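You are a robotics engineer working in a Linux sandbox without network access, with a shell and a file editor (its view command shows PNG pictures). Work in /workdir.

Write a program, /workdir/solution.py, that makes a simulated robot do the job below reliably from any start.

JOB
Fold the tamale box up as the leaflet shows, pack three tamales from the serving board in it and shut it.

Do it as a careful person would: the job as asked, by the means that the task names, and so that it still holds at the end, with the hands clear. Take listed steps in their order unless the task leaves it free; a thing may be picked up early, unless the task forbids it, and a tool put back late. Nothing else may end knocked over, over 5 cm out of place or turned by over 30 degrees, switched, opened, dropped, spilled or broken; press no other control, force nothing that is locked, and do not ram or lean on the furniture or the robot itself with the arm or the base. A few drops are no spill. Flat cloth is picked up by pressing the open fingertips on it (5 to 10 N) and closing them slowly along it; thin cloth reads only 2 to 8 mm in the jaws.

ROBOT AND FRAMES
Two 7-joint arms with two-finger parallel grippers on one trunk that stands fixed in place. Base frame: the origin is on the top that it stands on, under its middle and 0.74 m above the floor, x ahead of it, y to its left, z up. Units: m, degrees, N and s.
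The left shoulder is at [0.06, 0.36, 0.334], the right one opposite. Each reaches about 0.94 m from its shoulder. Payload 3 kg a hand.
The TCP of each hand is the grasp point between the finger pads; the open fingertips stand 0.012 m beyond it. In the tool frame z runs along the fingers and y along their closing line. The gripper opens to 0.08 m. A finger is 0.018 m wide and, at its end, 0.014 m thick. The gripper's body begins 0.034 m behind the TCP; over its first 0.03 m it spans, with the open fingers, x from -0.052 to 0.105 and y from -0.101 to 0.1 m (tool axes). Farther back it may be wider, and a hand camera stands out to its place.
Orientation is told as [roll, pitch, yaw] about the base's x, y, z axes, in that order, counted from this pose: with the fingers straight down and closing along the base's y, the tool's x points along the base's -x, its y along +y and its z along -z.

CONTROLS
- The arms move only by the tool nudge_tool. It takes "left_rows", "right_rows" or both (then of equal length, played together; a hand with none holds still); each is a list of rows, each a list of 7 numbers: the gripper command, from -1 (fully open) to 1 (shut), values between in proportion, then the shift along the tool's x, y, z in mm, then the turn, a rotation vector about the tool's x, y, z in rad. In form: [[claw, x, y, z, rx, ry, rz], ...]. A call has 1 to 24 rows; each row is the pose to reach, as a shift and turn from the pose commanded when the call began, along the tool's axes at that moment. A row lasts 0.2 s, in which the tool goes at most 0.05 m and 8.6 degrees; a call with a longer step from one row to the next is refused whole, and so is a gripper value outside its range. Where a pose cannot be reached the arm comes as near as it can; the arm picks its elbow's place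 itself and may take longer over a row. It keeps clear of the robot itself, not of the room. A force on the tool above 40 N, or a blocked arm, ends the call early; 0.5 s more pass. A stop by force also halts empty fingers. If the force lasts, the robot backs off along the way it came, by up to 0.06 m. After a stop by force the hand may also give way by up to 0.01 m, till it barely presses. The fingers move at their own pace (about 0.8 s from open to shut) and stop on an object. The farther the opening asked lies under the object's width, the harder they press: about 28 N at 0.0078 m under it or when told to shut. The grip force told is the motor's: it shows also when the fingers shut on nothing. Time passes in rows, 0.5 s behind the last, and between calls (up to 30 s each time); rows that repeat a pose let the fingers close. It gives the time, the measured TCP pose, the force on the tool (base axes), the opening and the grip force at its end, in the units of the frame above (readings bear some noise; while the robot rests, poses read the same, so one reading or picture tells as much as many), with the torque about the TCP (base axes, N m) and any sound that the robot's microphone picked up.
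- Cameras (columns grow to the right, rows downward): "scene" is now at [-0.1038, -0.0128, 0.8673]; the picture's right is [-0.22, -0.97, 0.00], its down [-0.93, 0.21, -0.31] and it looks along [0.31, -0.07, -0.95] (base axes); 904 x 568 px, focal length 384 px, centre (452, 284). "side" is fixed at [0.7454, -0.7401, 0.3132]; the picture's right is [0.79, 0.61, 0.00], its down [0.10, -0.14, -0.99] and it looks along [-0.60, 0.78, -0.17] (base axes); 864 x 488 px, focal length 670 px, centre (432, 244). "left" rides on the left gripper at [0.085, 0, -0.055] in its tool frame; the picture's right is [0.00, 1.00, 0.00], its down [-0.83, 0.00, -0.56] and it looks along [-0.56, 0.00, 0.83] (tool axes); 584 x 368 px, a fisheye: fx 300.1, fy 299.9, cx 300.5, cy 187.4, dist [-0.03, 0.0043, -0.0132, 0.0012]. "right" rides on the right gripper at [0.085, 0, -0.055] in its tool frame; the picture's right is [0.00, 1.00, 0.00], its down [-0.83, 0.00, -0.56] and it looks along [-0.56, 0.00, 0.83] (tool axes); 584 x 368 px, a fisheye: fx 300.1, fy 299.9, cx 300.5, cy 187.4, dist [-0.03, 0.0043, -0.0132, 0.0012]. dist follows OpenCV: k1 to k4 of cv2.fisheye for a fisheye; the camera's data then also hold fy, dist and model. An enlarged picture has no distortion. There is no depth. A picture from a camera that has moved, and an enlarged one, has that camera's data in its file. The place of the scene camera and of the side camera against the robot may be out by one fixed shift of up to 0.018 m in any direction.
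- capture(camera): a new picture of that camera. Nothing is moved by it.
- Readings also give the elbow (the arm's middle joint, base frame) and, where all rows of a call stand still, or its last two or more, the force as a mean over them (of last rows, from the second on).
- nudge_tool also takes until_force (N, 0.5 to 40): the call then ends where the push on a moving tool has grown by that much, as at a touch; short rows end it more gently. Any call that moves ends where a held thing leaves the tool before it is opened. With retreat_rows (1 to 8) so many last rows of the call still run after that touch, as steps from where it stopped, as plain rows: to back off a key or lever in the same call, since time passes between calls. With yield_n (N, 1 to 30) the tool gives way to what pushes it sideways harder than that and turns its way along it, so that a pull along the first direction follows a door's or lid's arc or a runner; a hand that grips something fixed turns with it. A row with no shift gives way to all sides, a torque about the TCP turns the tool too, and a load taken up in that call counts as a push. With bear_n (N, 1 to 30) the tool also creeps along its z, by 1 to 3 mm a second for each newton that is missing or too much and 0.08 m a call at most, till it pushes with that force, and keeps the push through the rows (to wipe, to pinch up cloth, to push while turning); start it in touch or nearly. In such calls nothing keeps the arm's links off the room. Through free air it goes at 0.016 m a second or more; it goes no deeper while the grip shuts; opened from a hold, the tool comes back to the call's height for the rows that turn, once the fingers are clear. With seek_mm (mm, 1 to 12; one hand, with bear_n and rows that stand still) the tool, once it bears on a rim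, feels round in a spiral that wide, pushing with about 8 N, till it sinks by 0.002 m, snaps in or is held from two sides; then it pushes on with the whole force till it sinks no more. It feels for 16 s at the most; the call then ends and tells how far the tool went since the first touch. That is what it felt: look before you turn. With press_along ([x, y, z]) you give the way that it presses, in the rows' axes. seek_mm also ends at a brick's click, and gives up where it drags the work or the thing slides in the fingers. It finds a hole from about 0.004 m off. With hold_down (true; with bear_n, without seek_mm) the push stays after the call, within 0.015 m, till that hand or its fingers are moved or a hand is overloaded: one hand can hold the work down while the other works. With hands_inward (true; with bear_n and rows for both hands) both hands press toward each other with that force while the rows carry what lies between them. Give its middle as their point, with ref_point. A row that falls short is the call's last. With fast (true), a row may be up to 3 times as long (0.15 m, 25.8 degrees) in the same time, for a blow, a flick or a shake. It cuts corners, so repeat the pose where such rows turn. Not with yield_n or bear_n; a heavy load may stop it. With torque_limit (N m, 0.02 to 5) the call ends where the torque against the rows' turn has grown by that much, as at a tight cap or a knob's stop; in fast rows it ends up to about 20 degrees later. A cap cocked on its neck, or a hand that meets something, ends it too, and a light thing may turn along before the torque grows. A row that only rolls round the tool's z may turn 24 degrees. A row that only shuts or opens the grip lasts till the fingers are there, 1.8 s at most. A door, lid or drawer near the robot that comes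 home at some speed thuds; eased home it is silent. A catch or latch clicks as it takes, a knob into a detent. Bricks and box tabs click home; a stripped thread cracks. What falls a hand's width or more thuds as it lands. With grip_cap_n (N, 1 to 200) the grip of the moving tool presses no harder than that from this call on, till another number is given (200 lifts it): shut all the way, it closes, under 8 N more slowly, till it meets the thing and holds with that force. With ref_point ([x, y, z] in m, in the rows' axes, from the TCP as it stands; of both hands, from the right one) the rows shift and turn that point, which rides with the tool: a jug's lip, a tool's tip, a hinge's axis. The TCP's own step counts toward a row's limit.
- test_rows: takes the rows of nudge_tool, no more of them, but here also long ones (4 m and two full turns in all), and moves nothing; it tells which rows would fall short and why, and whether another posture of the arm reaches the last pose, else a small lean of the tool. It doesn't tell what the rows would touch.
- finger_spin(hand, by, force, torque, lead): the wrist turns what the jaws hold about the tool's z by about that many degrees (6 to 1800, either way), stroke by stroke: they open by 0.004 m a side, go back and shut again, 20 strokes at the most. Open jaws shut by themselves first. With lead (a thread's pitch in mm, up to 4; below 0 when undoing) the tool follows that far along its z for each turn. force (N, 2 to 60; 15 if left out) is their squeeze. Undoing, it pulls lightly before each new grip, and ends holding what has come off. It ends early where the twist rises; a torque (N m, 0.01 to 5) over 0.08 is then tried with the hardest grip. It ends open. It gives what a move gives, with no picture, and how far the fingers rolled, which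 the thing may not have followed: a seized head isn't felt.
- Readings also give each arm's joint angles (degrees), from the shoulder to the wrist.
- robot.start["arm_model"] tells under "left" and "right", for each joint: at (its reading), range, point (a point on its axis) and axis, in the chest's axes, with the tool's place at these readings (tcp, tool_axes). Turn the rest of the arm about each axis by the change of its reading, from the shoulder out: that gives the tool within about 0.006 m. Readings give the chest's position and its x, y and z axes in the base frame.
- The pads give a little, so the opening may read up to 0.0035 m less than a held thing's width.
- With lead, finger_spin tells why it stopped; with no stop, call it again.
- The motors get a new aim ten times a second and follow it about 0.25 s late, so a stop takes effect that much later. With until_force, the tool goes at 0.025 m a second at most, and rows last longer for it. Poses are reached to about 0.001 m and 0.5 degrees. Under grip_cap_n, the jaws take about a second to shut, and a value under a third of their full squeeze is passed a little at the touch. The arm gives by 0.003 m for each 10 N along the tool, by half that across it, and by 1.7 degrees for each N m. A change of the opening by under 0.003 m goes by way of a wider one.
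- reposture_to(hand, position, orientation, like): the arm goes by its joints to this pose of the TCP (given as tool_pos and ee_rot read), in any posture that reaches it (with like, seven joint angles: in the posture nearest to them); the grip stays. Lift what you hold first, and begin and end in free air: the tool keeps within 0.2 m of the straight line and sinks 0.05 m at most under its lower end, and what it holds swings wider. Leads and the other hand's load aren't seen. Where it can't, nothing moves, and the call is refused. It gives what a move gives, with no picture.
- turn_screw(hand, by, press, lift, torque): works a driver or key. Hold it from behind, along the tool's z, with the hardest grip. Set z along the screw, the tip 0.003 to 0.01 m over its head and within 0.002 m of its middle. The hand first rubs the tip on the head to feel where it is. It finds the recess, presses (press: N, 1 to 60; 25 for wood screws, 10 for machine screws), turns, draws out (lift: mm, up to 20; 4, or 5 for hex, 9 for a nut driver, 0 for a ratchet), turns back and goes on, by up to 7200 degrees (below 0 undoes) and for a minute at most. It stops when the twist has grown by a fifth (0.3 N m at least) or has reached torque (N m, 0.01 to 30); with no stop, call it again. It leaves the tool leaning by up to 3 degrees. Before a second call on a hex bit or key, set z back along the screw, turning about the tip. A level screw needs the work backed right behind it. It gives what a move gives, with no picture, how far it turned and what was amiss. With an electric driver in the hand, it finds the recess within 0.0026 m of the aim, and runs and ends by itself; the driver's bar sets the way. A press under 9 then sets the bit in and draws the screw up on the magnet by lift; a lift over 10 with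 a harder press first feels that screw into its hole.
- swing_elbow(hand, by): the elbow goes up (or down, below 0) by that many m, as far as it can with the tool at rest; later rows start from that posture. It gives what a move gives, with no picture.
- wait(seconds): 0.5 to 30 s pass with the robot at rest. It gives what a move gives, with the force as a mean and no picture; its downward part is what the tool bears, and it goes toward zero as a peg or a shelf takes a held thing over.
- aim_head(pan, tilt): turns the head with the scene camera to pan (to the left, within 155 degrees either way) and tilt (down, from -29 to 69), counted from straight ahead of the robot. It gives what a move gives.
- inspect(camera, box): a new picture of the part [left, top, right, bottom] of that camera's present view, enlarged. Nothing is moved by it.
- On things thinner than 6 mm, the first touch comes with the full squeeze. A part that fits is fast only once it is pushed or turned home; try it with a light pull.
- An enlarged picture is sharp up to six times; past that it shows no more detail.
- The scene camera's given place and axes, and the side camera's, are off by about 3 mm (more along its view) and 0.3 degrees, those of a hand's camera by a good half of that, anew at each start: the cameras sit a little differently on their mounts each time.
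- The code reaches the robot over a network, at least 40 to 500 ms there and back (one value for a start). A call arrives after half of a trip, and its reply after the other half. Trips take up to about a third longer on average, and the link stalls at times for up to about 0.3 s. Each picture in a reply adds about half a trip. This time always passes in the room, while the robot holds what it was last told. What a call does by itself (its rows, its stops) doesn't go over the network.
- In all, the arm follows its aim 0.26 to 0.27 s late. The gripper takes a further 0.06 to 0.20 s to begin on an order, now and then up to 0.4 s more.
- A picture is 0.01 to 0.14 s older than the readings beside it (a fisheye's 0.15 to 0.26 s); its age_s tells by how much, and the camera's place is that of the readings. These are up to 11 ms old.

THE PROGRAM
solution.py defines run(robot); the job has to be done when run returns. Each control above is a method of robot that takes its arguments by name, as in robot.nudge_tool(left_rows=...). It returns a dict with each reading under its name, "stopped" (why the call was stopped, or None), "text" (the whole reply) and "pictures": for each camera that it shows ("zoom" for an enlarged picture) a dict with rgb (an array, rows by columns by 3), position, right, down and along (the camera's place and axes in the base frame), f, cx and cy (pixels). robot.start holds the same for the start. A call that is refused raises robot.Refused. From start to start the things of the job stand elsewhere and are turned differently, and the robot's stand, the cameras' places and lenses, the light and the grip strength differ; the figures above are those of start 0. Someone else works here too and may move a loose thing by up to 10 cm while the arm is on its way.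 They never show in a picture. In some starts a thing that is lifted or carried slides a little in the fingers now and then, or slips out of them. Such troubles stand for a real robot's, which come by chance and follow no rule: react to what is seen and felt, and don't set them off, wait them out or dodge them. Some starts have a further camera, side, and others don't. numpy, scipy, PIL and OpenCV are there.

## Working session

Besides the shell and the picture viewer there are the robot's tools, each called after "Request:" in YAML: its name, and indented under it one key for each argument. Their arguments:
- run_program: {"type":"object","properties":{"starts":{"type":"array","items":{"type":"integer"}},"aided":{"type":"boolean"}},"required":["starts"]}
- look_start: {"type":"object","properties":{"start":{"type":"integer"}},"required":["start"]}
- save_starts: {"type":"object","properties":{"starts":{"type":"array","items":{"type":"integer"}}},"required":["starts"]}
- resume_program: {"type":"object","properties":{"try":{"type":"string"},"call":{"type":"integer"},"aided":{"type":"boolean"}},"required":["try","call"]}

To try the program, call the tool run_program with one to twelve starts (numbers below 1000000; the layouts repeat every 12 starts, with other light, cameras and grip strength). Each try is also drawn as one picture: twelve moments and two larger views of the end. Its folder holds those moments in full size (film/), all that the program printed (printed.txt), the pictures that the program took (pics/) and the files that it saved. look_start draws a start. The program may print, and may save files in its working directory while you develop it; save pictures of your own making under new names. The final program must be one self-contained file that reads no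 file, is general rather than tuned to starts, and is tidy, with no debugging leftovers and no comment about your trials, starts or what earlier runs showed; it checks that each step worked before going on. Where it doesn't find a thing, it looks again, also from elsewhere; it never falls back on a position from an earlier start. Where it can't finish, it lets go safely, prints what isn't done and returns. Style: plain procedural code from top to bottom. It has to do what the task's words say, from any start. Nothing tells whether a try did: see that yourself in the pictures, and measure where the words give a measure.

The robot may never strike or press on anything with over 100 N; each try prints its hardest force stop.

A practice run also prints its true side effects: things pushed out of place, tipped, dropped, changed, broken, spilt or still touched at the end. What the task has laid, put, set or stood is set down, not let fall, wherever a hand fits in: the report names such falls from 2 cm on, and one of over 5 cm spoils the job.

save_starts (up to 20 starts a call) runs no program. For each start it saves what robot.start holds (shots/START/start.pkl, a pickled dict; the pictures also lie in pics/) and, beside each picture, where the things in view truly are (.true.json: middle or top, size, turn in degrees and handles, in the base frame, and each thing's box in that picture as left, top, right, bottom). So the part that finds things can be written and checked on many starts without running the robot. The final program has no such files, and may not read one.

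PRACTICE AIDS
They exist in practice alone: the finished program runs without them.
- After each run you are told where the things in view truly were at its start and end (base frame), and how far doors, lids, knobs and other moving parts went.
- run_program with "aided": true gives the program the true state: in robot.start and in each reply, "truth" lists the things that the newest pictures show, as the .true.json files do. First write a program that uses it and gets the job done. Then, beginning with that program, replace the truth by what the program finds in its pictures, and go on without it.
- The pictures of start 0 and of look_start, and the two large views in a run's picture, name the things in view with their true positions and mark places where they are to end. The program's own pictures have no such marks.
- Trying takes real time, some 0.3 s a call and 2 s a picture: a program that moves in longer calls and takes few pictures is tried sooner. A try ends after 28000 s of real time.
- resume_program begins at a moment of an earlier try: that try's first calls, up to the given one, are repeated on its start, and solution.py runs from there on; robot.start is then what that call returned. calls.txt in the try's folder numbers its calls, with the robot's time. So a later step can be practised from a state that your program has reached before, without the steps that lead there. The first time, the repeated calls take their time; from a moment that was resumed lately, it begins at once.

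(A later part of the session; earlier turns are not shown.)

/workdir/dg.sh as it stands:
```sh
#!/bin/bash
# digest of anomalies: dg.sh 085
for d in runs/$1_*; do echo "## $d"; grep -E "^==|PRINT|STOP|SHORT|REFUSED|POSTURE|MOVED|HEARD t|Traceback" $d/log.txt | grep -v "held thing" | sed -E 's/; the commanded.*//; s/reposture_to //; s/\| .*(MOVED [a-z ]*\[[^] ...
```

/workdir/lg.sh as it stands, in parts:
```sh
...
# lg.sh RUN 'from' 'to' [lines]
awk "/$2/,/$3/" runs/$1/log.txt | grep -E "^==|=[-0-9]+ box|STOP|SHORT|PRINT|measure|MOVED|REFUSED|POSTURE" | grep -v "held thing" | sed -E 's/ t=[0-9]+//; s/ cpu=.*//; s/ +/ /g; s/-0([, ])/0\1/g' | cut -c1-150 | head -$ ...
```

Request:
run_program:
  starts: [146,142,148,144]
  aided: true

```text
start 146: the program ran to its end; ended at 1145 s after 475 calls; force stops 0; side effects: none; picture: runs/101_start146/film.png
truly, at the start (base frame, m): tamale box middle [0.138, -0.144, 0.002], turned 171.0 degrees; tamale middle [0.178, 0.195, 0.022], turned -175.0 degrees; tamale box inside top [0.137, -0.145, 0.003], turned 171.0 degrees; tamale middle [0.014, 0.195, 0.022], turned 175.0 degrees; tamale middle [0.096, 0.195, 0.022], turned -180.0 degrees; door lever middle [0.722, 0.612, 0.281], turned to -0.0 degrees (shut 0.0, open 40.0); box leaflet middle [0.411, -0.19, 0.133], turned -90.0 degrees
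truly, at the end (base frame, m): tamale box middle [0.237, 0.048, 0.002], turned -179.0 degrees; tamale middle [0.295, 0.048, 0.013], turned -179.0 degrees; tamale box inside top [0.237, 0.046, 0.003], turned -179.0 degrees; tamale middle [0.182, 0.045, 0.013], turned -180.0 degrees; tamale middle [0.239, 0.052, 0.013], turned -179.0 degrees; tamale box left front ear middle [0.293, 0.12, 0.028], turned to 89.6 degrees (shut 90.0, open 0.0); tamale box wall top middle [0.236, 0.119, 0.055], turned to 83.0 degrees (shut 90.0, open 0.0); tamale box front wall middle [0.236, 0.122, 0.028], turned to 89.5 degrees (shut 90.0, open 0.0); box leaflet middle [0.457, -0.19, 0.133], turned -90.0 degrees; tamale box inner wall middle [0.236, 0.115, 0.029], turned to 96.1 degrees (shut 90.0, open 0.0); tamale box lid flap middle [0.236, 0.111, 0.03], turned to 86.5 degrees (shut 90.0, open 0.0); tamale box left side middle [0.324, 0.05, 0.028], turned to 89.7 degrees (shut 90.0, open 0.0); tamale box left lid wing middle [0.317, 0.046, 0.033], turned to 95.2 degrees (shut 90.0, open 0.0); tamale box lid middle [0.237, 0.041, 0.053], turned to 93.3 degrees (shut 90.0, open 0.0); tamale box right front ear middle [0.178, 0.118, 0.028], turned to 89.6 degrees (shut 90.0, open 0.0); tamale box left back ear middle [0.296, -0.022, 0.028], turned to 89.5 degrees (shut 90.0, open 0.0)
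truly, parts that move: door lever turns from 0 (shut) to 40 (open) degrees: -0 at the start, -0 to -0 on the way, -0 at the end; tamale box left lid wing turns from 90 (shut) to 0 (open) degrees: 0 at the start, 0 to 172 on the way, 95.2 at the end; tamale box left back ear turns from 90 (shut) to 0 (open) degrees: 0 at the start, 0 to 171.5 on the way, 89.5 at the end; tamale box inner wall turns from 90 (shut) to 0 (open) degrees: -0 at the start, -7 to 108 on the way, 96.1 at the end; tamale box wall top turns from 90 (shut) to 0 (open) degrees: -0 at the start, -0 to 97.9 on the way, 83 at the end; tamale box left front ear turns from 90 (shut) to 0 (open) degrees: -0 at the start, -0 to 128.5 on the way, 89.6 at the end; tamale box front wall turns from 90 (shut) to 0 (open) degrees: -0 at the start, -0.4 to 90.6 on the way, 89.5 at the end; tamale box left side turns from 90 (shut) to 0 (open) degrees: -0 at the start, -0 to 115.2 on the way, 89.7 at the end
[1111] (moved) shut the box
[1144] The box is folded, packed with three tamales and shut.

start 142: the program ran to its end; ended at 986 s after 452 calls; force stops 0; side effects: none; picture: runs/101_start142/film.png
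truly, at the start (base frame, m): tamale box middle [0.199, 0.117, 0.002], turned 9.0 degrees; tamale middle [0.072, -0.195, 0.022], turned 5.0 degrees; tamale box inside top [0.198, 0.118, 0.003], turned 9.0 degrees; tamale middle [0.154, -0.195, 0.022], turned 0.0 degrees; tamale middle [0.236, -0.195, 0.022], turned -5.0 degrees; tamale box right front ear middle [0.326, 0.035, 0.002], turned to -0.0 degrees (shut 90.0, open 0.0); tamale box right side middle [0.311, 0.134, 0.002], turned to -0.0 degrees (shut 90.0, open 0.0); tamale box right back ear middle [0.295, 0.233, 0.002], turned to 0.0 degrees (shut 90.0, open 0.0); tamale box front wall middle [0.214, 0.017, 0.002], turned to -0.0 degrees (shut 90.0, open 0.0); tamale box wall top middle [0.219, -0.012, 0.002], turned to -0.0 degrees (shut 90.0, open 0.0); tamale box right lid wing middle [0.269, 0.33, 0.002], turned to 0.0 degrees (shut 90.0, open 0.0); tamale box inner wall middle [0.224, -0.041, 0.002], turned to -0.0 degrees (shut 90.0, open 0.0)
truly, at the end (base frame, m): tamale box middle [0.234, -0.049, 0.002], turned 1.0 degrees; tamale middle [0.292, -0.045, 0.013], turned 2.0 degrees; tamale box inside top [0.234, -0.048, 0.003], turned 1.0 degrees; tamale middle [0.18, -0.052, 0.013], turned 3.0 degrees; tamale middle [0.236, -0.054, 0.013], turned 4.0 degrees; tamale box wall top middle [0.235, -0.12, 0.055], turned to 84.0 degrees (shut 90.0, open 0.0); tamale box right front ear middle [0.292, -0.119, 0.028], turned to 89.6 degrees (shut 90.0, open 0.0); tamale box front wall middle [0.235, -0.124, 0.028], turned to 89.5 degrees (shut 90.0, open 0.0); tamale box inner wall middle [0.235, -0.116, 0.029], turned to 95.2 degrees (shut 90.0, open 0.0); tamale box lid flap middle [0.235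, -0.112, 0.029], turned to 86.0 degrees (shut 90.0, open 0.0); tamale box right side middle [0.32, -0.048, 0.028], turned to 89.5 degrees (shut 90.0, open 0.0); tamale box right lid wing middle [0.314, -0.044, 0.033], turned to 93.5 degrees (shut 90.0, open 0.0); tamale box left front ear middle [0.177, -0.121, 0.028], turned to 89.6 degrees (shut 90.0, open 0.0); tamale box lid middle [0.234, -0.042, 0.053], turned to 93.8 degrees (shut 90.0, open 0.0); serving board middle [0.154, -0.195, 0.006], turned 90.0 degrees; tamale box right back ear middle [0.29, 0.023, 0.028], turned to 89.6 degrees (shut 90.0, open 0.0)
truly, parts that move: tamale box right front ear turns from 90 (shut) to 0 (open) degrees: -0 at the start, -0 to 127.4 on the way, 89.6 at the end; tamale box right side turns from 90 (shut) to 0 (open) degrees: -0 at the start, -0 to 111.9 on the way, 89.5 at the end; tamale box right back ear turns from 90 (shut) to 0 (open) degrees: 0 at the start, 0 to 172 on the way, 89.6 at the end; tamale box front wall turns from 90 (shut) to 0 (open) degrees: -0 at the start, -0 to 90.8 on the way, 89.5 at the end; tamale box wall top turns from 90 (shut) to 0 (open) degrees: -0 at the start, -0 to 96.4 on the way, 84 at the end; tamale box right lid wing turns from 90 (shut) to 0 (open) degrees: 0 at the start, 0 to 172 on the way, 93.5 at the end; tamale box inner wall turns from 90 (shut) to 0 (open) degrees: -0 at the start, -6.8 to 107.9 on the way, 95.2 at the end; tamale box left front ear turns from 90 (shut) to 0 (open) degrees: -0 at the start, -36.4 to 122.6 on the way, 89.6 at the end
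[956] (moved) shut the box
[986] The box is folded, packed with three tamales and shut.

start 148: the program ran to its end; ended at 1017 s after 465 calls; force stops 5, the hardest at 44 N; side effects: none; picture: runs/101_start148/film.png
truly, at the start (base frame, m): tamale box middle [0.163, -0.103, 0.002], turned 171.0 degrees; tamale middle [0.064, 0.195, 0.022], turned 175.0 degrees; tamale box inside top [0.162, -0.105, 0.003], turned 171.0 degrees; tamale middle [0.228, 0.195, 0.022], turned -175.0 degrees; tamale middle [0.146, 0.195, 0.022], turned -180.0 degrees; serving board middle [0.146, 0.195, 0.006], turned -90.0 degrees; box leaflet middle [0.442, -0.232, 0.133], turned -108.0 degrees; door lever middle [0.772, 0.612, 0.281], turned to -0.0 degrees (shut 0.0, open 40.0); tamale box left front ear middle [0.289, -0.021, 0.002], turned to -0.0 degrees (shut 90.0, open 0.0)
truly, at the end (base frame, m): tamale box middle [0.234, 0.048, 0.002], turned -179.0 degrees; tamale middle [0.289, 0.043, 0.013], turned 179.0 degrees; tamale box inside top [0.234, 0.046, 0.003], turned -179.0 degrees; tamale middle [0.178, 0.045, 0.013], turned 179.0 degrees; tamale middle [0.234, 0.045, 0.013], turned 179.0 degrees; tamale box left front ear middle [0.291, 0.119, 0.028], turned to 89.6 degrees (shut 90.0, open 0.0); tamale box wall top middle [0.233, 0.119, 0.055], turned to 83.8 degrees (shut 90.0, open 0.0); tamale box front wall middle [0.233, 0.122, 0.028], turned to 89.5 degrees (shut 90.0, open 0.0); tamale box inner wall middle [0.233, 0.115, 0.029], turned to 95.4 degrees (shut 90.0, open 0.0); tamale box lid flap middle [0.233, 0.111, 0.03], turned to 86.7 degrees (shut 90.0, open 0.0); box leaflet middle [0.477, -0.245, 0.133], turned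 -108.0 degrees; tamale box left side middle [0.321, 0.049, 0.028], turned to 89.4 degrees (shut 90.0, open 0.0); tamale box left lid wing middle [0.314, 0.045, 0.033], turned to 94.8 degrees (shut 90.0, open 0.0); tamale box lid middle [0.234, 0.041, 0.053], turned to 93.2 degrees (shut 90.0, open 0.0); tamale box right front ear middle [0.176, 0.118, 0.028], turned to 89.6 degrees (shut 90.0, open 0.0); serving board middle [0.146, 0.195, 0.006], turned -90.0 degrees
truly, parts that move: door lever turns from 0 (shut) to 40 (open) degrees: -0 at the start, -0 to -0 on the way, -0 at the end; tamale box left front ear turns from 90 (shut) to 0 (open) degrees: -0 at the start, -0 to 127.5 on the way, 89.6 at the end; tamale box left lid wing turns from 90 (shut) to 0 (open) degrees: 0 at the start, 0 to 172 on the way, 94.8 at the end; tamale box left back ear turns from 90 (shut) to 0 (open) degrees: 0 at the start, 0 to 170.2 on the way, 89.5 at the end; tamale box inner wall turns from 90 (shut) to 0 (open) degrees: -0 at the start, -6.8 to 109.2 on the way, 95.4 at the end; tamale box wall top turns from 90 (shut) to 0 (open) degrees: -0 at the start, -0 to 98.2 on the way, 83.8 at the end; tamale box front wall turns from 90 (shut) to 0 (open) degrees: -0 at the start, -0.6 to 90.6 on the way, 89.5 at the end; tamale box right front ear turns from 90 (shut) to 0 (open) degrees: -0 at the start, -35.5 to 120.8 on the way, 89.6 at the end
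[987] (moved) shut the box
[1017] The box is folded, packed with three tamales and shut.

start 144: the program ran to its end; ended at 1338 s after 644 calls; force stops 10, the hardest at 56 N; side effects: none; picture: runs/101_start144/film.png
truly, at the start (base frame, m): tamale box middle [0.153, 0.098, 0.002], turned -8.0 degrees; tamale middle [0.072, -0.195, 0.022], turned 5.0 degrees; tamale box inside top [0.153, 0.1, 0.003], turned -8.0 degrees; tamale middle [0.154, -0.195, 0.022], turned 0.0 degrees; tamale middle [0.236, -0.195, 0.022], turned -5.0 degrees
truly, at the end (base frame, m): tamale box middle [0.245, -0.044, 0.002], turned -2.0 degrees; tamale middle [0.299, -0.046, 0.013], turned -3.0 degrees; tamale box inside top [0.245, -0.043, 0.003], turned -2.0 degrees; tamale middle [0.186, -0.053, 0.013], turned 4.0 degrees; tamale middle [0.245, -0.042, 0.013], turned -2.0 degrees; tamale box lid flap middle [0.252, 0.18, 0.129], turned to 62.1 degrees (shut 90.0, open 0.0); tamale box wall top middle [0.243, -0.115, 0.055], turned to 83.2 degrees (shut 90.0, open 0.0); tamale box right front ear middle [0.3, -0.117, 0.028], turned to 89.6 degrees (shut 90.0, open 0.0); tamale box right lid wing middle [0.33, 0.12, 0.08], turned to 95.4 degrees (shut 90.0, open 0.0); tamale box front wall middle [0.242, -0.119, 0.028], turned to 89.5 degrees (shut 90.0, open 0.0); tamale box inner wall middle [0.243, -0.111, 0.029], turned to 95.9 degrees (shut 90.0, open 0.0); tamale box lid middle [0.251, 0.133, 0.063], turned to 21.9 degrees (shut 90.0, open 0.0); tamale box right side middle [0.332, -0.047, 0.028], turned to 89.4 degrees (shut 90.0, open 0.0); tamale box left front ear middle [0.185, -0.113, 0.029], turned to 89.6 degrees (shut 90.0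, open 0.0); serving board middle [0.154, -0.199, 0.006], turned 90.0 degrees; tamale box left lid wing middle [0.169, 0.125, 0.08], turned to 93.2 degrees (shut 90.0, open 0.0)
truly, parts that move: tamale box right lid wing turns from 90 (shut) to 0 (open) degrees: 0 at the start, 0 to 172 on the way, 95.4 at the end; tamale box right back ear turns from 90 (shut) to 0 (open) degrees: 0 at the start, 0 to 171 on the way, 85.6 at the end; tamale box lid flap turns from 90 (shut) to 0 (open) degrees: 0 at the start, 0 to 116.2 on the way, 62.1 at the end; tamale box right front ear turns from 90 (shut) to 0 (open) degrees: -0 at the start, -0 to 130.1 on the way, 89.6 at the end; tamale box inner wall turns from 90 (shut) to 0 (open) degrees: -0 at the start, -7.2 to 108.6 on the way, 95.9 at the end; tamale box wall top turns from 90 (shut) to 0 (open) degrees: -0 at the start, -0 to 98 on the way, 83.2 at the end; tamale box front wall turns from 90 (shut) to 0 (open) degrees: -0 at the start, -0 to 90.6 on the way, 89.5 at the end; tamale box right side turns from 90 (shut) to 0 (open) degrees: -0 at the start, -0 to 114.5 on the way, 89.4 at the end
[536] Trying to raise the back wall: the card is not bent far enough.
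[878] Trying to fold the far wing: the card is not bent far enough.
[1091] Trying to shut the box: a hand is blocked.
[1141] (moved) shut the box
[1177] Trying to shut the box: the card is not bent far enough.
[1229] Trying to shut the box: a pose is out of reach.
[1260] Trying to shut the box: a pose is out of reach.
[1293] Trying to shut the box: an arm met something on its way.
[1326] Trying to shut the box: a pose is out of reach.
[1337] Stopped: six attempts failed. Not done: shut the box.
```

```bash
cd /workdir && ./dg.sh 101 | cut -c1-170 | head -70
```

```text
## runs/101_start142
== shut the box t=914.3
  PRINT (moved) shut the box
  PRINT The box is folded, packed with three tamales and shut.
## runs/101_start144
== raise the far wall t=39.5
   STOP in row 3 (right hand): the force on the tool passed its limit at 40 N (the readings are from after the
   STOP in row 7 (right hand): the force on the tool passed its limit at 40 N (the readings are from after the
   STOP in row 4 (right hand): the force on the tool passed its limit at 40 N (the readings are from after the
   STOP in row 3 (right hand): the force on the tool passed its limit at 40 N (the readings are from after the
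== raise the near wall t=161.2
   STOP in row 10 (right hand): the force on the tool passed its limit at 40 N (the readings are from after th
== raise the back wall t=475.3
  PRINT Trying to raise the back wall: the card is not bent far enough.
== fold the near wing t=718.5
   REFUSED it found no way there; nothing moved
== fold the far wing t=814.3
  PRINT Trying to fold the far wing: the card is not bent far enough.
== shut the box t=1055.5
   STOP in row 11 (left hand): the force on the tool passed its limit at 56 N (the readings are from after the
   STOP in row 8 (left hand): the force on the tool passed its limit at 46 N (the readings are from after the 
   STOP in row 8 (left hand): the force on the tool passed its limit at 49 N (the readings are from after the 
   STOP in row 9 (left hand): the force on the tool passed its limit at 54 N (the readings are from after the 
  PRINT Trying to shut the box: a hand is blocked.
  shut:1582 t=1121 go L POSTURE -100,35,101,181,-37,15,44 is -59,47,96,159,125,-28,-94 | back=24 lid=26 box=219,-36,15
  PRINT (moved) shut the box
  shut:1603 t=1175 go L MOVED serving board [0.0 -4.0 0.0]
## runs/101_start146
  push_leaflet:799 t=42 F=220,13,20 f=-1,0,3 w=80.3 MOVED box leaflet [37.0 -1.0 0.0]
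== fold the front ears in t=381.3
  hold_for_front:1271 t=442 L=87,48,24 f=-0,0,1 w=2.9 MOVED box leaflet [3.0 0.0 0.0]
  bear:878 t=444 L=87,48,22 f=0,-0,18 w=2.9 MOVED box leaflet [2.0 1.0 0.0]
== fold the near wing t=711.0
  fold_near_wing:1432 t=765 go F MOVED box leaflet [2.0 0.0 0.0]
  raise_panel:921 t=786 F=-112,214,38 f=-0,-0,0 w=0.0 MOVED box leaflet [2.0 0.0 0.0]
== shut the box t=1066.5
  PRINT (moved) shut the box
  PRINT The box is folded, packed with three tamales and shut.
## runs/101_start148
  push_leaflet:799 t=38 F=240,76,20 f=-1,0,3 w=80.1 MOVED box leaflet [35.0 -13.0 0.0]
== raise the far wall t=78.8
   STOP in row 3 (left hand): the force on the tool passed its limit at 40 N (the readings are from after the 
   STOP in row 5 (left hand): the force on the tool passed its limit at 40 N (the readings are from after the 
== raise the near wall t=170.9
   STOP in row 6 (left hand): the force on the tool passed its limit at 40 N (the readings are from after the 
== crease the front t=400.1
   STOP in row 20 (left hand): the force on the tool passed its limit at 40 N (the readings are from after the
== raise the front t=423.7
   STOP in row 9 (right hand): the force on the tool passed its limit at 44 N (the readings are from after the
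== shut the box t=945.2
  PRINT (moved) shut the box
  PRINT The box is folded, packed with three tamales and shut.
```

```bash
cd /workdir && for s in 144 146; do echo "## $s"; awk '/== shut the box/,/END/' runs/101_start$s/log.txt | sed -E 's/ t=[0-9]+//; s/ cpu=.*//; s/ +/ /g; s/-0([, ])/0\1/g' | cut -c1-150 | head -$([ $s = 144 ] && echo 95 || echo 24); done
```

```text
## 144
== shut the box.5
 measure #115 S share=0.72 err [-0.1 0.9 0.5] back=10(3) lid=5(15)
 measure #115 S share=0.71 err [0.2 0.9 0.0] back=-5(3) lid=23(15)
 measure #115 S share=0.70 err [0.1 0.8 0.3] back=125(3) lid=80(15)
 measure #115 S share=0.55 err [0.3 0.8 0.1] back=-17(3) lid=41(15)
 measure #115 S share=0.68 err [0.1 0.8 0.3] back=94(3) lid=91(15)
shut:1567 L=86,236,270 f=0,0,0 w=0.2 F=233,-352,280 f=0,0,0 w=78.7 | box=244,-45,-2
shut:1568 go F | box=244,-45,-2
 measure #117 SF share=0.75 err [-0.6 0.8 0.4] 
shut:1570 F=90,-83,12 f=1,-1,0 w=78.7 | box=244,-44,-1
shut:1575 go L | box=244,-44,-1
shut:1576 L=51,276,9 f=1,1,0 w=0.2 | box=244,-44,-1
shut:1577 L=50,69,176 f=-1,1,0 w=0.2 | lid=50 box=245,-43,-2
 STOP in row 11 (left hand): the force on the tool passed its limit at 56 N (the readings are from after the
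 STOP in row 8 (left hand): the force on the tool passed its limit at 46 N (the readings are from after the 
 STOP in row 8 (left hand): the force on the tool passed its limit at 49 N (the readings are from after the 
 STOP in row 9 (left hand): the force on the tool passed its limit at 54 N (the readings are from after the 
shut:1579 L=37,27,158 f=0,5,5 w=0.2 | F=91 Fbe=104 inner=96 lid=59 Fw=103 Nw=92 box=242,-47,0
PRINT Trying to shut the box: a hand is blocked.
withdraw:1108 F=90,-85,11 f=0,-3,0 w=78.7 | Fbe=106 box=242,-47,0
withdraw:1109 F=101,-94,70 f=0,0,-1 w=78.7 | back=68 box=242,-47,0
withdraw:1112 F=99,-93,118 f=0,0,-1 w=78.7 | box=242,-47,0
clear_hands:1124 go L | Fbe=89 lid=29 Fw=100 box=242,-48,-1
clear_hands:1124 go F | box=242,-48,-1
 measure #118 S share=0.60 err [-3.5 -24.4 1.5] F=89(91) back=47(68) lid=7(29)
 measure #118 S share=0.83 err [0.1 -24.4 1.1] F=93(91) back=25(68) lid=34(29)
 measure #118 S share=0.64 err [-0.1 -24.5 1.4] F=92(91) back=126(68) lid=78(29)
 measure #118 S share=0.82 err [0.3 -24.6 0.9] F=93(91) back=22(68) lid=37(29)
 measure #118 S share=0.69 err [-0.0 -24.4 1.3] F=92(91) back=94(68) lid=91(29)
 measure #119 S share=0.65 err [-0.9 -24.5 2.1] back=45(68) lid=9(29)
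 measure #119 S share=0.84 err [0.1 -24.5 1.1] back=25(68) lid=34(29)
 measure #119 S share=0.63 err [0.0 -24.7 1.4] back=126(68) lid=79(29)
 measure #119 S share=0.82 err [0.3 -24.7 0.9] back=22(68) lid=37(29)
 measure #119 S share=0.67 err [0.0 -24.5 1.4] back=94(68) lid=91(29)
shut:1567 L=91,237,270 f=0,0,0 w=0.2 F=95,-182,190 f=0,0,0 w=78.7 | box=242,-48,-1
shut:1568 go F | box=242,-48,-1
 measure #121 SF share=0.78 err [0.3 -15.4 -1.6] 
 measure #121 SF share=0.28 tipped=25(0) back=0 err [2.6 -22.1 0.9 31.0] 
shut:1570 F=91,-84,12 f=0,0,0 w=78.7 | back=29 box=242,-48,-1
shut:1582 go L POSTURE -100,35,101,181,-37,15,44 is -59,47,96,159,125,-28,-94 | back=24 lid=26 box=219,-36,15
shut:1583 L=15,8,121 f=0,-1,0 w=0.2 | back=30 lid=30 box=213,-35,18
shut:1585 L=15,46,104 f=0,0,0 w=78.0 | back=27 lid=28 box=213,-35,18
shut:1588 F=91,-126,88 f=0,0,0 w=78.7 | box=213,-35,18
shut:1589 L=16,48,66 f=0,0,4 w=68.3 | Fbe=86 back=12 Fw=96 box=213,-34,18
 measure #123 SF share=0.53 err [-0.2 0.8 0.7] 
 measure #123 SF share=0.20 err [-25.2 -7.1 0.2] 
PRINT (moved) shut the box
shut:1593 L=16,46,66 f=2,-1,4 w=68.8 | box=184,-24,31
shut:1594 F=89,-90,98 f=0,-1,-1 w=78.7 | box=184,-24,31
shut:1596 F=91,-77,85 f=0,0,0 w=78.7 | box=184,-24,31
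shut:1596 F=90,-70,83 f=0,0,0 w=78.7 | box=184,-24,31
shut:1596 F=90,-62,83 f=0,0,0 w=78.7 | box=184,-24,32
shut:1598 L=16,46,64 f=0,0,0 w=68.6 F=90,-65,73 f=0,0,0 w=78.7 | back=16 box=184,-23,32
shut:1598 L=14,45,60 f=0,0,0 w=68.0 F=90,-68,61 f=0,0,0 w=78.7 | box=184,-23,32
shut:1598 L=15,44,59 f=0,0,0 w=68.0 F=90,-69,52 f=0,0,0 w=78.7 | box=184,-23,32
shut:1599 F=91,-112,112 f=-1,-1,0 w=78.7 | box=184,-23,32
shut:1600 L=15,43,51 f=0,0,0 w=64.8 | box=184,-23,32
shut:1601 L=16,49,54 f=0,0,0 w=76.1 | box=184,-21,32
shut:1602 L=16,49,124 f=0,0,0 w=76.1 | box=184,-21,32
shut:1603 go L | MOVED serving board [0.0 -4.0 0.0] box=184,-21,32
shut:1604 go F | box=184,-21,32
 measure #124 S share=0.72 err [0.3 0.4 0.2] back=35(18) lid=1(28)
 measure #124 S share=0.85 err [0.4 0.4 -0.0] back=128(18) lid=75(28)
 measure #124 S share=0.12 err [26.7 -13.8 -18.3] back=118(18) lid=82(28)
 measure #124 S share=0.22 err [10.2 -4.1 -7.2] back=127(18) lid=78(28)
 measure #124 S share=0.78 err [0.3 0.5 -0.0] back=84(18) lid=92(28)
PRINT Trying to shut the box: the card is not bent far enough.
 measure #125 S share=0.83 err [-0.3 0.0 0.3] F=91(91) back=23(18) lid=16(28)
 measure #125 S share=0.84 err [0.4 0.4 -0.3] F=92(91) back=4(18) lid=37(28)
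 measure #125 S share=0.86 err [0.0 0.2 0.1] F=92(91) back=107(18) lid=79(28)
 measure #125 S share=0.86 err [0.7 0.6 -0.7] F=92(91) back=-3(18) lid=44(28)
 measure #125 S share=0.84 err [0.0 0.2 0.1] F=92(91) back=98(18) lid=84(28)
pinch:958 F=17,-258,190 f=0,0,0 w=50.3 | box=184,-21,32
pinch:959 go F | box=184,-21,32
 measure #127 SF share=0.70 err [-0.8 0.4 0.0] 
pinch:961 F=87,-45,26 f=0,0,1 w=50.3 | box=184,-21,32
pinch:963 F=86,-45,26 f=0,0,0 w=24.3 | box=184,-21,32
pinch:964 F=86,-45,26 f=0,0,0 w=2.5 | back=18 box=184,-22,32
move_tray:1042 F=87,-46,26 f=-1,1,4 w=2.5 | F=89 box=245,-44,-2
release:1010 F=97,-45,25 f=0,0,0 w=60.3 | box=245,-44,-2
release:1012 F=97,-46,87 f=1,0,0 w=60.3 | box=245,-44,-2
release:1013 go F | lid=22 box=245,-44,-2
 measure #128 S share=0.42 err [0.1 1.6 0.4] 
 measure #128 S share=0.47 err [0.5 11.4 0.1] 
 measure #129 S share=0.59 err [1.7 8.0 -0.2] 
 measure #129 S share=0.59 err [1.7 8.0 -0.2] 
 measure #130 S share=0.48 err [0.4 11.4 0.1] 
locate:724 F=56,-17,330 f=0,0,0 w=60.3 | box=245,-44,-2
 measure #132 FS share=0.49 err [1.4 0.6 0.8] 
 measure #132 FS share=0.49 err [1.4 2.9 0.9] 
locate:726 go F | box=245,-44,-2
 measure #133 S share=0.68 err [-0.3 1.2 0.8] back=30(18) lid=7(22)
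 measure #133 S share=0.73 err [0.3 0.7 -0.3] back=7(18) lid=31(22)
 measure #133 S share=0.69 err [-0.0 1.0 0.3] back=125(18) lid=80(22)
 measure #133 S share=0.51 err [0.1 1.0 0.3] back=-13(18) lid=48(22)
## 146
== shut the box.5
 measure #102 S share=0.94 err [0.6 1.0 0.3] back=26(26) lid=-1(-1)
 measure #102 S share=0.85 err [1.1 1.0 -0.3] back=16(26) lid=10(-1)
 measure #102 S share=0.71 err [0.8 1.0 0.2] back=117(26) lid=81(-1)
 measure #102 S share=0.82 err [1.1 1.0 -0.4] back=13(26) lid=13(-1)
 measure #102 S share=0.72 err [0.7 1.1 0.3] back=84(26) lid=93(-1)
shut:1567 L=82,235,270 f=0,0,0 w=0.0 F=235,-351,280 f=0,0,0 w=77.9 | box=245,-43,-2
shut:1568 go F | box=245,-43,-2
 measure #104 SF share=0.94 err [0.6 0.8 0.3] 
 measure #104 SF share=0.33 tipped=25(0) back=0 err [4.1 -5.4 3.0 31.1] 
shut:1570 F=91,-84,12 f=1,0,0 w=77.9 | box=245,-43,-2
shut:1575 go L | box=245,-43,-2
shut:1576 L=50,261,59 f=0,0,0 w=0.0 | box=245,-43,-2
shut:1577 L=50,68,176 f=-1,0,-1 w=0.0 | lid=9 box=246,-42,-2
shut:1579 L=15,8,121 f=0,1,1 w=0.0 | back=90 lid=48 box=238,-43,-1
shut:1585 L=15,45,103 f=0,0,1 w=77.6 | box=238,-43,-1
shut:1588 F=91,-125,87 f=-1,0,0 w=77.9 | box=239,-43,-1
shut:1589 L=15,47,65 f=0,1,1 w=68.7 | lid=61 box=238,-45,-2
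 measure #106 SF share=0.90 err [0.7 0.4 -0.1] 
PRINT (moved) shut the box
shut:1593 L=16,47,65 f=1,1,1 w=68.8 | box=237,-47,-2
shut:1594 F=90,-90,99 f=1,0,0 w=77.9 | box=237,-47,-2
shut:1596 F=90,-77,86 f=0,-1,0 w=77.9 | flap=80 box=237,-47,-2
shut:1596 F=91,-70,84 f=0,-1,0 w=78.0 | lid=63 flap=94 box=237,-47,-2
```

```bash
cd /workdir && awk '/== raise the back wall t/,/== pack three/' runs/101_start144/log.txt | sed -E 's/ t=[0-9]+//; s/ cpu=.*//; s/ +/ /g; s/-0([, ])/0\1/g' | cut -c1-150 | grep -vE "^(pinch|release|skim_table|bear|withdraw)" | head -170
```

```text
== raise the back wall.3
 measure #45 SF share=0.99 err [-0.6 0.9 0.1] 
hoist:996 F=86,-45,26 f=0,0,0 w=2.5 | back=-4 box=210,-20,2 up=78 tilt=1
 measure #48 SLF share=0.68 err [0.2 -2.1 -0.0 -0.7 -3.0] 
 measure #48 SLF share=0.68 err [0.3 -2.1 -0.0 -0.7 -3.0] 
 measure #48 SLF share=0.67 err [0.2 -2.1 -0.0 -0.7 -3.0] 
 measure #48 SLF share=0.67 err [0.3 -2.1 -0.0 -0.7 -3.0] 
 measure #48 SLF share=0.68 err [0.2 -2.1 -0.0 -0.7 -3.0] 
hold_tray_up:1383 F=87,-46,25 f=0,0,0 w=2.5 | box=291,-142,20 up=77 tilt=1
hold_tray_up:1384 F=86,-45,26 f=0,0,-1 w=2.5 | box=350,-286,20 up=77 tilt=1
raise_back:1391 F=87,-45,25 f=0,0,0 w=2.5 | box=341,-310,19 up=106 tilt=42
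raise_back:1392 L=166,457,-197 f=0,0,0 w=76.1 | box=340,-310,19 up=106 tilt=42
raise_back:1393 go L | lid=-2 box=340,-310,19 up=106 tilt=42
 measure #51 SLF share=0.41 err [-1.6 3.3 -0.3 0.0 0.0] 
 measure #51 SLF share=0.37 err [-0.3 -0.9 0.4 -2.4 -3.9] 
 measure #51 SLF share=0.23 err [-2.7 2.1 1.3 4.0 4.5] 
 measure #51 SLF share=0.32 err [3.2 3.2 -4.4 -5.3 -5.6] 
 measure #51 SLF share=0.36 err [-2.4 4.2 0.6 -2.5 -2.9] 
raise_back:1395 L=-56,270,12 f=-3,5,4 w=76.2 | back=6 lid=27 flap=5 box=344,-316,19 up=81 tilt=19
raise_back:1396 L=-59,35,211 f=0,0,0 w=76.1 F=87,-45,26 f=1,-1,2 w=2.5 | back=11 lid=11 box=356,-303,20 up=67 tilt=21
raise_back:1398 L=-58,211,142 f=1,0,0 w=76.1 | box=356,-303,20 up=67 tilt=21
raise_back:1399 L=-45,288,152 f=0,0,-1 w=76.1 | box=356,-303,20 up=67 tilt=21
raise_back:1400 go L | box=356,-303,20 up=67 tilt=21
 measure #54 SLF share=0.32 err [-3.5 11.2 -0.4 14.7 17.7] back=130(10)
 measure #54 SLF share=0.34 err [0.3 0.3 0.1 1.3 0.6] back=129(10)
 measure #54 SLF share=0.32 err [1.0 0.4 -0.6 -1.3 -1.1] back=127(10)
 measure #54 SLF share=0.51 err [0.4 1.9 0.2 -1.5 0.1] back=19(10)
 measure #54 SLF share=0.32 err [0.0 1.9 -1.3 0.5 0.9] back=132(10)
follow_slip:709 F=86,-40,27 f=0,0,-1 w=2.5 | box=350,-287,20 up=78
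PRINT Trying to raise the back wall: the card is not bent far enough.
let_go:1156 go L | box=350,-287,20 up=78 tilt=1
set_down:1002 F=86,-40,26 f=0,0,0 w=2.5 | box=350,-287,20 up=77 tilt=1
set_down:1003 F=87,-41,27 f=0,0,-1 w=2.5 | box=210,-23,2 up=77 tilt=1
set_down:1004 F=86,-40,27 f=3,-2,6 w=2.5 | back=3 box=190,-20,1
 measure #55 S share=0.97 err [-0.6 0.8 0.4] F=90(89) back=7(-0)
 measure #55 S share=0.98 tipped=1(0) back=7 err [-1.1 0.1 0.4 1.5] F=90(89) back=7(-0)
move_tray:1034 go L | box=192,-22,0
 measure #57 SF share=0.82 tipped=1(0) back=7 err [-1.0 0.2 0.5 1.2] 
level_tray:1024 F=87,-45,28 f=0,-1,7 w=2.9 | box=190,-22,0 tilt=1
move_tray:1042 F=86,-46,28 f=0,-2,8 w=2.9 | box=189,-21,2
clear_hands:1124 go L | box=189,-21,2
 measure #58 S share=0.86 err [-0.6 0.4 0.9] 
 measure #60 SF share=0.72 err [-0.8 0.6 0.9] 
hoist:996 F=87,-44,25 f=0,0,0 w=2.5 | back=-3 box=210,-22,3 up=77 tilt=1
 measure #63 SLF share=0.69 err [-0.3 -1.5 0.9 -1.5 -3.1] 
 measure #63 SLF share=0.69 err [-0.3 -1.5 0.9 -1.5 -3.1] 
 measure #63 SLF share=0.69 err [-0.3 -1.5 0.9 -1.5 -3.1] 
 measure #63 SLF share=0.69 err [-0.3 -1.5 0.9 -1.5 -3.1] 
 measure #63 SLF share=0.69 err [-0.3 -1.5 0.9 -1.5 -3.1] 
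hold_tray_up:1383 F=86,-45,26 f=0,0,-1 w=2.5 | box=291,-142,20 up=78 tilt=1
hold_tray_up:1384 F=87,-45,25 f=0,0,-1 w=2.5 | box=351,-287,20 up=77 tilt=1
raise_back:1391 F=86,-44,25 f=0,0,-1 w=2.5 | box=340,-311,19 up=106 tilt=33
raise_back:1392 L=167,482,-126 f=0,0,0 w=76.1 | box=340,-311,19 up=106 tilt=33
raise_back:1393 go L | lid=6 box=340,-312,19 up=106 tilt=33
 measure #66 SLF share=0.39 err [-1.5 3.1 -0.2 -1.1 -0.6] 
 measure #66 SLF share=0.40 err [-0.5 0.3 0.4 -3.8 -5.0] 
 measure #66 SLF share=0.32 err [-5.3 0.9 3.6 3.8 4.3] 
 measure #66 SLF share=0.28 err [-3.4 3.6 1.5 -12.1 -12.0] 
 measure #66 SLF share=0.40 err [-0.5 0.3 0.4 -3.8 -5.0] 
follow_slip:709 F=86,-44,27 f=0,0,-1 w=2.5 | box=340,-312,19 up=112 tilt=38
raise_back:1395 L=-55,265,40 f=0,1,1 w=76.1 | box=340,-313,19 up=112 tilt=38
raise_back:1396 L=-60,35,212 f=0,0,0 w=76.2 F=86,-44,27 f=0,-1,0 w=2.5 | back=69 lid=28 box=349,-284,20 up=82 tilt=5
raise_back:1398 L=-58,212,142 f=0,1,-1 w=76.1 | back=26 lid=11 box=349,-284,20 up=83 tilt=5
raise_back:1399 L=-45,288,151 f=0,0,0 w=76.1 | box=349,-284,20 up=83 tilt=5
raise_back:1400 go L | box=349,-284,20 up=83 tilt=5
 measure #69 SLF share=0.53 err [-0.4 2.2 0.5 -2.3 -0.8] back=36(26)
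 measure #69 SLF share=0.40 err [2.5 -4.4 -0.1 0.0 -5.2] back=115(26)
 measure #69 SLF share=0.53 err [-0.4 2.2 0.5 -2.3 -0.8] back=36(26)
 measure #69 SLF share=0.53 err [-0.4 2.1 0.5 -2.3 -0.9] back=36(26)
 measure #69 SLF share=0.40 err [2.7 -4.6 -0.1 -0.1 -5.6] back=117(26)
follow_slip:709 F=87,-45,30 f=0,0,-1 w=2.5 | box=352,-288,20 up=82 tilt=2
== fold the flap.6
fold_flap:1407 L=148,451,190 f=0,0,0 w=60.0 | box=352,-288,20 up=82 tilt=2
fold_flap:1408 go L | box=352,-288,20 up=82 tilt=2
 measure #72 SLF share=0.63 err [-0.6 2.2 0.3 -2.4 -0.2] back=35(26)
 measure #72 SLF share=0.62 err [-0.5 2.1 0.2 -2.4 -0.4] back=36(26)
 measure #72 SLF share=0.63 err [-0.6 2.2 0.3 -2.4 -0.2] back=35(26)
 measure #72 SLF share=0.63 err [-0.6 2.2 0.3 -2.4 -0.2] back=35(26)
 measure #72 SLF share=0.63 err [-0.6 2.2 0.3 -2.4 -0.2] back=35(26)
fold_flap:1411 L=-45,246,124 f=0,0,-1 w=60.0 | box=352,-288,20 up=82 tilt=2
fold_flap:1412 L=-45,246,123 f=0,0,0 w=4.1 | box=352,-288,20 up=82 tilt=1
fold_flap:1413 L=-45,275,19 f=0,1,1 w=5.9 F=87,-46,29 f=0,0,-2 w=2.5 | back=-6 flap=45 box=342,-299,20 up=99 tilt=20
 STOP in row 18 (left hand): the held thing left the tool; the commanded pose is now the measured one
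fold_flap:1414 L=-45,253,17 f=1,-3,1 w=5.5 F=86,-45,30 f=-2,2,0 w=2.5 | flap=115 box=341,-287,20 up=86 tilt=8
fold_flap:1415 L=-45,265,67 f=0,0,0 w=25.7 F=86,-45,31 f=0,0,-1 w=2.5 | flap=62 box=351,-288,20 up=83 tilt=1
fold_flap:1416 L=-44,279,110 f=1,-1,0 w=60.7 | box=351,-288,20 up=82 tilt=1
fold_flap:1417 go L | box=351,-288,20 up=82 tilt=1
 measure #75 SLF share=0.49 err [-0.2 1.6 0.2 -2.2 -1.5] back=10(1) flap=67(62)
 measure #75 SLF share=0.49 err [-0.2 1.6 0.2 -2.2 -1.5] back=10(1) flap=67(62)
 measure #75 SLF share=0.49 err [-0.2 1.6 0.2 -2.2 -1.5] back=10(1) flap=67(62)
 measure #75 SLF share=0.38 err [1.8 -3.8 0.1 0.2 -4.9] back=117(1) flap=58(62)
 measure #75 SLF share=0.49 err [-0.2 1.6 0.2 -2.2 -1.5] back=10(1) flap=67(62)
== raise the back wall again.3
raise_back:1391 F=86,-46,30 f=0,0,-1 w=2.5 | box=342,-315,19 up=109 tilt=31
raise_back:1392 L=166,485,-114 f=0,0,0 w=76.6 | box=342,-315,19 up=109 tilt=31
raise_back:1393 go L | box=342,-315,19 up=108 tilt=31
 measure #78 SLF share=0.58 err [-1.5 3.2 -0.1 -0.5 -0.3] 
 measure #78 SLF share=0.58 err [-1.5 3.2 -0.1 -0.5 -0.3] 
 measure #78 SLF share=0.58 err [-1.5 3.2 -0.1 -0.5 -0.3] 
 measure #78 SLF share=0.26 err [-2.2 2.8 0.9 -14.6 -14.4] 
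 measure #78 SLF share=0.58 err [-1.5 3.2 -0.1 -0.5 -0.3] 
raise_back:1395 L=-55,264,47 f=0,0,0 w=76.6 | box=342,-315,19 up=108 tilt=31
raise_back:1396 L=-60,36,212 f=-1,0,1 w=76.6 F=86,-46,31 f=1,-1,-1 w=2.5 | back=50 lid=50 flap=67 box=352,-289,20 up=81 tilt=2
raise_back:1398 L=-60,211,143 f=-1,0,0 w=76.6 | back=10 lid=24 box=352,-289,20 up=81 tilt=2
raise_back:1399 L=-46,288,152 f=-1,0,0 w=76.6 | back=8 lid=20 flap=62 box=352,-288,20 up=82 tilt=2
raise_back:1400 go L | box=352,-288,20 up=82 tilt=2
 measure #81 SLF share=0.47 err [-0.2 1.5 0.1 -2.4 -1.5] back=25(8)
 measure #81 SLF share=0.47 err [-0.2 1.5 0.1 -2.4 -1.5] back=25(8)
 measure #81 SLF share=0.47 err [-0.2 1.5 0.1 -2.4 -1.5] back=25(8)
 measure #81 SLF share=0.28 err [5.2 -13.1 -0.1 -13.0 -20.4] back=108(8)
 measure #81 SLF share=0.48 err [-0.2 1.5 0.1 -2.4 -1.5] back=25(8)
== fold the near wing.5
set_down:1002 F=87,-45,31 f=0,0,0 w=2.5 | box=352,-288,20 up=82 tilt=2
set_down:1003 F=87,-45,30 f=0,0,0 w=2.5 | box=210,-34,-3 up=81 tilt=2
set_down:1004 F=86,-45,30 f=0,-1,0 w=2.5 | box=175,-34,-3 tilt=2
 measure #82 S share=0.72 err [-0.8 2.1 1.5] 
 measure #82 S share=0.53 tipped=5(0) back=0 err [-3.0 -3.7 -1.6 6.6] 
ready_for_wing:1424 L=155,226,270 f=0,0,0 w=0.0 F=165,-194,190 f=0,0,0 w=0.0 | box=175,-34,-3
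press_lid:1057 go L | box=175,-34,-3
 measure #84 SL share=0.64 err [-0.3 1.4 1.2] 
 measure #84 SL share=0.44 tipped=5(0) back=0 err [-2.4 -4.4 -1.5 6.0] 
 measure #84 SL share=0.64 err [-0.3 1.4 1.2] 
 measure #84 SL share=0.44 tipped=5(0) back=0 err [-2.4 -4.4 -1.5 6.0] 
rest_on:868 L=60,217,15 f=0,0,0 w=0.0 | lid=10 box=175,-33,-3 up=19 tilt=11
rest_on:869 L=59,216,6 f=0,2,9 w=0.0 | box=175,-32,-3 up=29 tilt=15
fold_near_wing:1431 go F | box=175,-32,-3 up=29 tilt=15
 REFUSED reposture_to it found no way there; nothing moved
fold_near_wing:1432 F=-146,213,61 f=1,-1,-1 w=0.0 | box=175,-32,-3 up=29 tilt=15
fold_near_wing:1432 go F | box=175,-32,-3 up=29 tilt=15
raise_panel:911 F=-138,213,1 f=0,0,0 w=0.0 | box=175,-32,-3 up=29 tilt=15
raise_panel:917 F=-135,214,2 f=0,0,0 w=0.0 | box=175,-32,-3 up=29 tilt=15
raise_panel:917 F=-134,214,2 f=-5,-1,0 w=0.0 | box=175,-32,-3 up=29 tilt=15
raise_panel:917 F=-134,214,2 f=-4,-2,-1 w=0.0 | box=175,-32,-3 up=29 tilt=15
raise_panel:921 F=-113,214,38 f=0,0,-1 w=0.0 | Nw=19 box=176,-32,-3 up=29 tilt=15
raise_panel:923 F=-143,214,25 f=0,1,0 w=0.0 | box=176,-32,-3 up=29 tilt=15
raise_panel:924 F=-143,214,6 f=0,0,-1 w=0.0 | box=176,-32,-3 up=29 tilt=15
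raise_panel:926 F=-84,213,30 f=-4,2,-2 w=0.0 | Nw=105 box=176,-32,-3 up=29 tilt=15
raise_panel:929 F=-46,215,15 f=-5,0,3 w=0.0 | Nw=165 box=176,-32,-3 up=29 tilt=15
raise_panel:932 F=-44,215,12 f=-3,-1,6 w=0.0 | Nw=172 box=176,-32,-3 up=29 tilt=15
raise_panel:936 F=-118,214,72 f=0,-1,-1 w=0.0 | Nw=94 box=176,-32,-3 up=29 tilt=15
fold_near_wing:1434 L=54,217,71 f=0,1,-1 w=0.0 | back=4 lid=14 box=177,-35,-2
fold_near_wing:1435 go L | box=177,-35,-2
fold_near_wing:1436 go F | box=177,-35,-2
fold_near_wing:1437 go F | box=177,-35,-2
 measure #85 S share=0.49 err [-0.7 2.8 2.2] Nw=95(94)
 measure #85 S share=0.66 tipped=0(0) back=0 err [0.1 0.6 0.1 0.0] Nw=103(94)
 measure #85 S share=0.49 err [-0.7 2.8 2.2] Nw=95(94)
 measure #85 S share=0.65 tipped=0(0) back=0 err [0.1 0.6 0.1 0.0] Nw=100(94)
== fold the far wing.3
ready_for_wing:1424 L=147,231,270 f=0,0,0 w=0.0 F=166,-188,190 f=0,0,0 w=0.0 | box=177,-35,-2
fold_far_wing:1441 go F | box=177,-35,-2
press_lid:1057 go F | box=177,-35,-2
 measure #87 SF share=0.51 tipped=-1(0) back=0 err [1.3 0.9 -0.8 -1.4] 
 measure #87 SF share=0.10 tipped=7(0) back=0 err [-83.3 35.9 -34.1 8.4] 
rest_on:868 F=-50,208,15 f=0,1,1 w=0.0 | lid=10 box=177,-35,-2 up=13 tilt=8
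rest_on:869 F=-51,208,7 f=2,-1,3 w=0.0 | box=177,-33,-2 up=27 tilt=14
fold_far_wing:1443 go L | box=177,-33,-2 up=27 tilt=14
raise_panel:911 L=134,210,3 f=12,1,0 w=0.0 | Fw=2 box=177,-33,-2 up=27 tilt=14
raise_panel:917 L=134,210,3 f=12,1,0 w=0.0 | box=177,-33,-2 up=27 tilt=14
raise_panel:917 L=134,210,3 f=13,1,0 w=0.0 | box=176,-33,-2 up=27 tilt=14
raise_panel:921 L=108,210,40 f=6,0,5 w=0.0 | Fw=63 box=175,-33,-2 up=27 tilt=14
raise_panel:923 L=138,211,26 f=0,-1,0 w=0.0 | Fw=29 box=175,-33,-2 up=27 tilt=14
raise_panel:924 L=138,210,7 f=0,0,-1 w=0.0 | box=175,-33,-2 up=27 tilt=14
raise_panel:926 L=78,209,28 f=4,1,-2 w=0.0 | Fw=111 box=175,-33,-2 up=27 tilt=14
raise_panel:929 L=52,209,12 f=4,0,4 w=0.0 | Fw=167 box=175,-33,-2 up=27 tilt=14
raise_panel:932 L=52,209,10 f=2,1,10 w=0.0 | Fw=172 box=175,-33,-2 up=27 tilt=14
raise_panel:936 L=112,210,72 f=0,0,0 w=0.0 | Fw=94 box=175,-33,-2 up=27 tilt=14
fold_far_wing:1445 F=-49,207,69 f=0,0,-1 w=0.0 | lid=14 box=175,-36,-3
fold_far_wing:1446 go L | box=175,-36,-3
fold_far_wing:1447 go F | box=175,-36,-3
```

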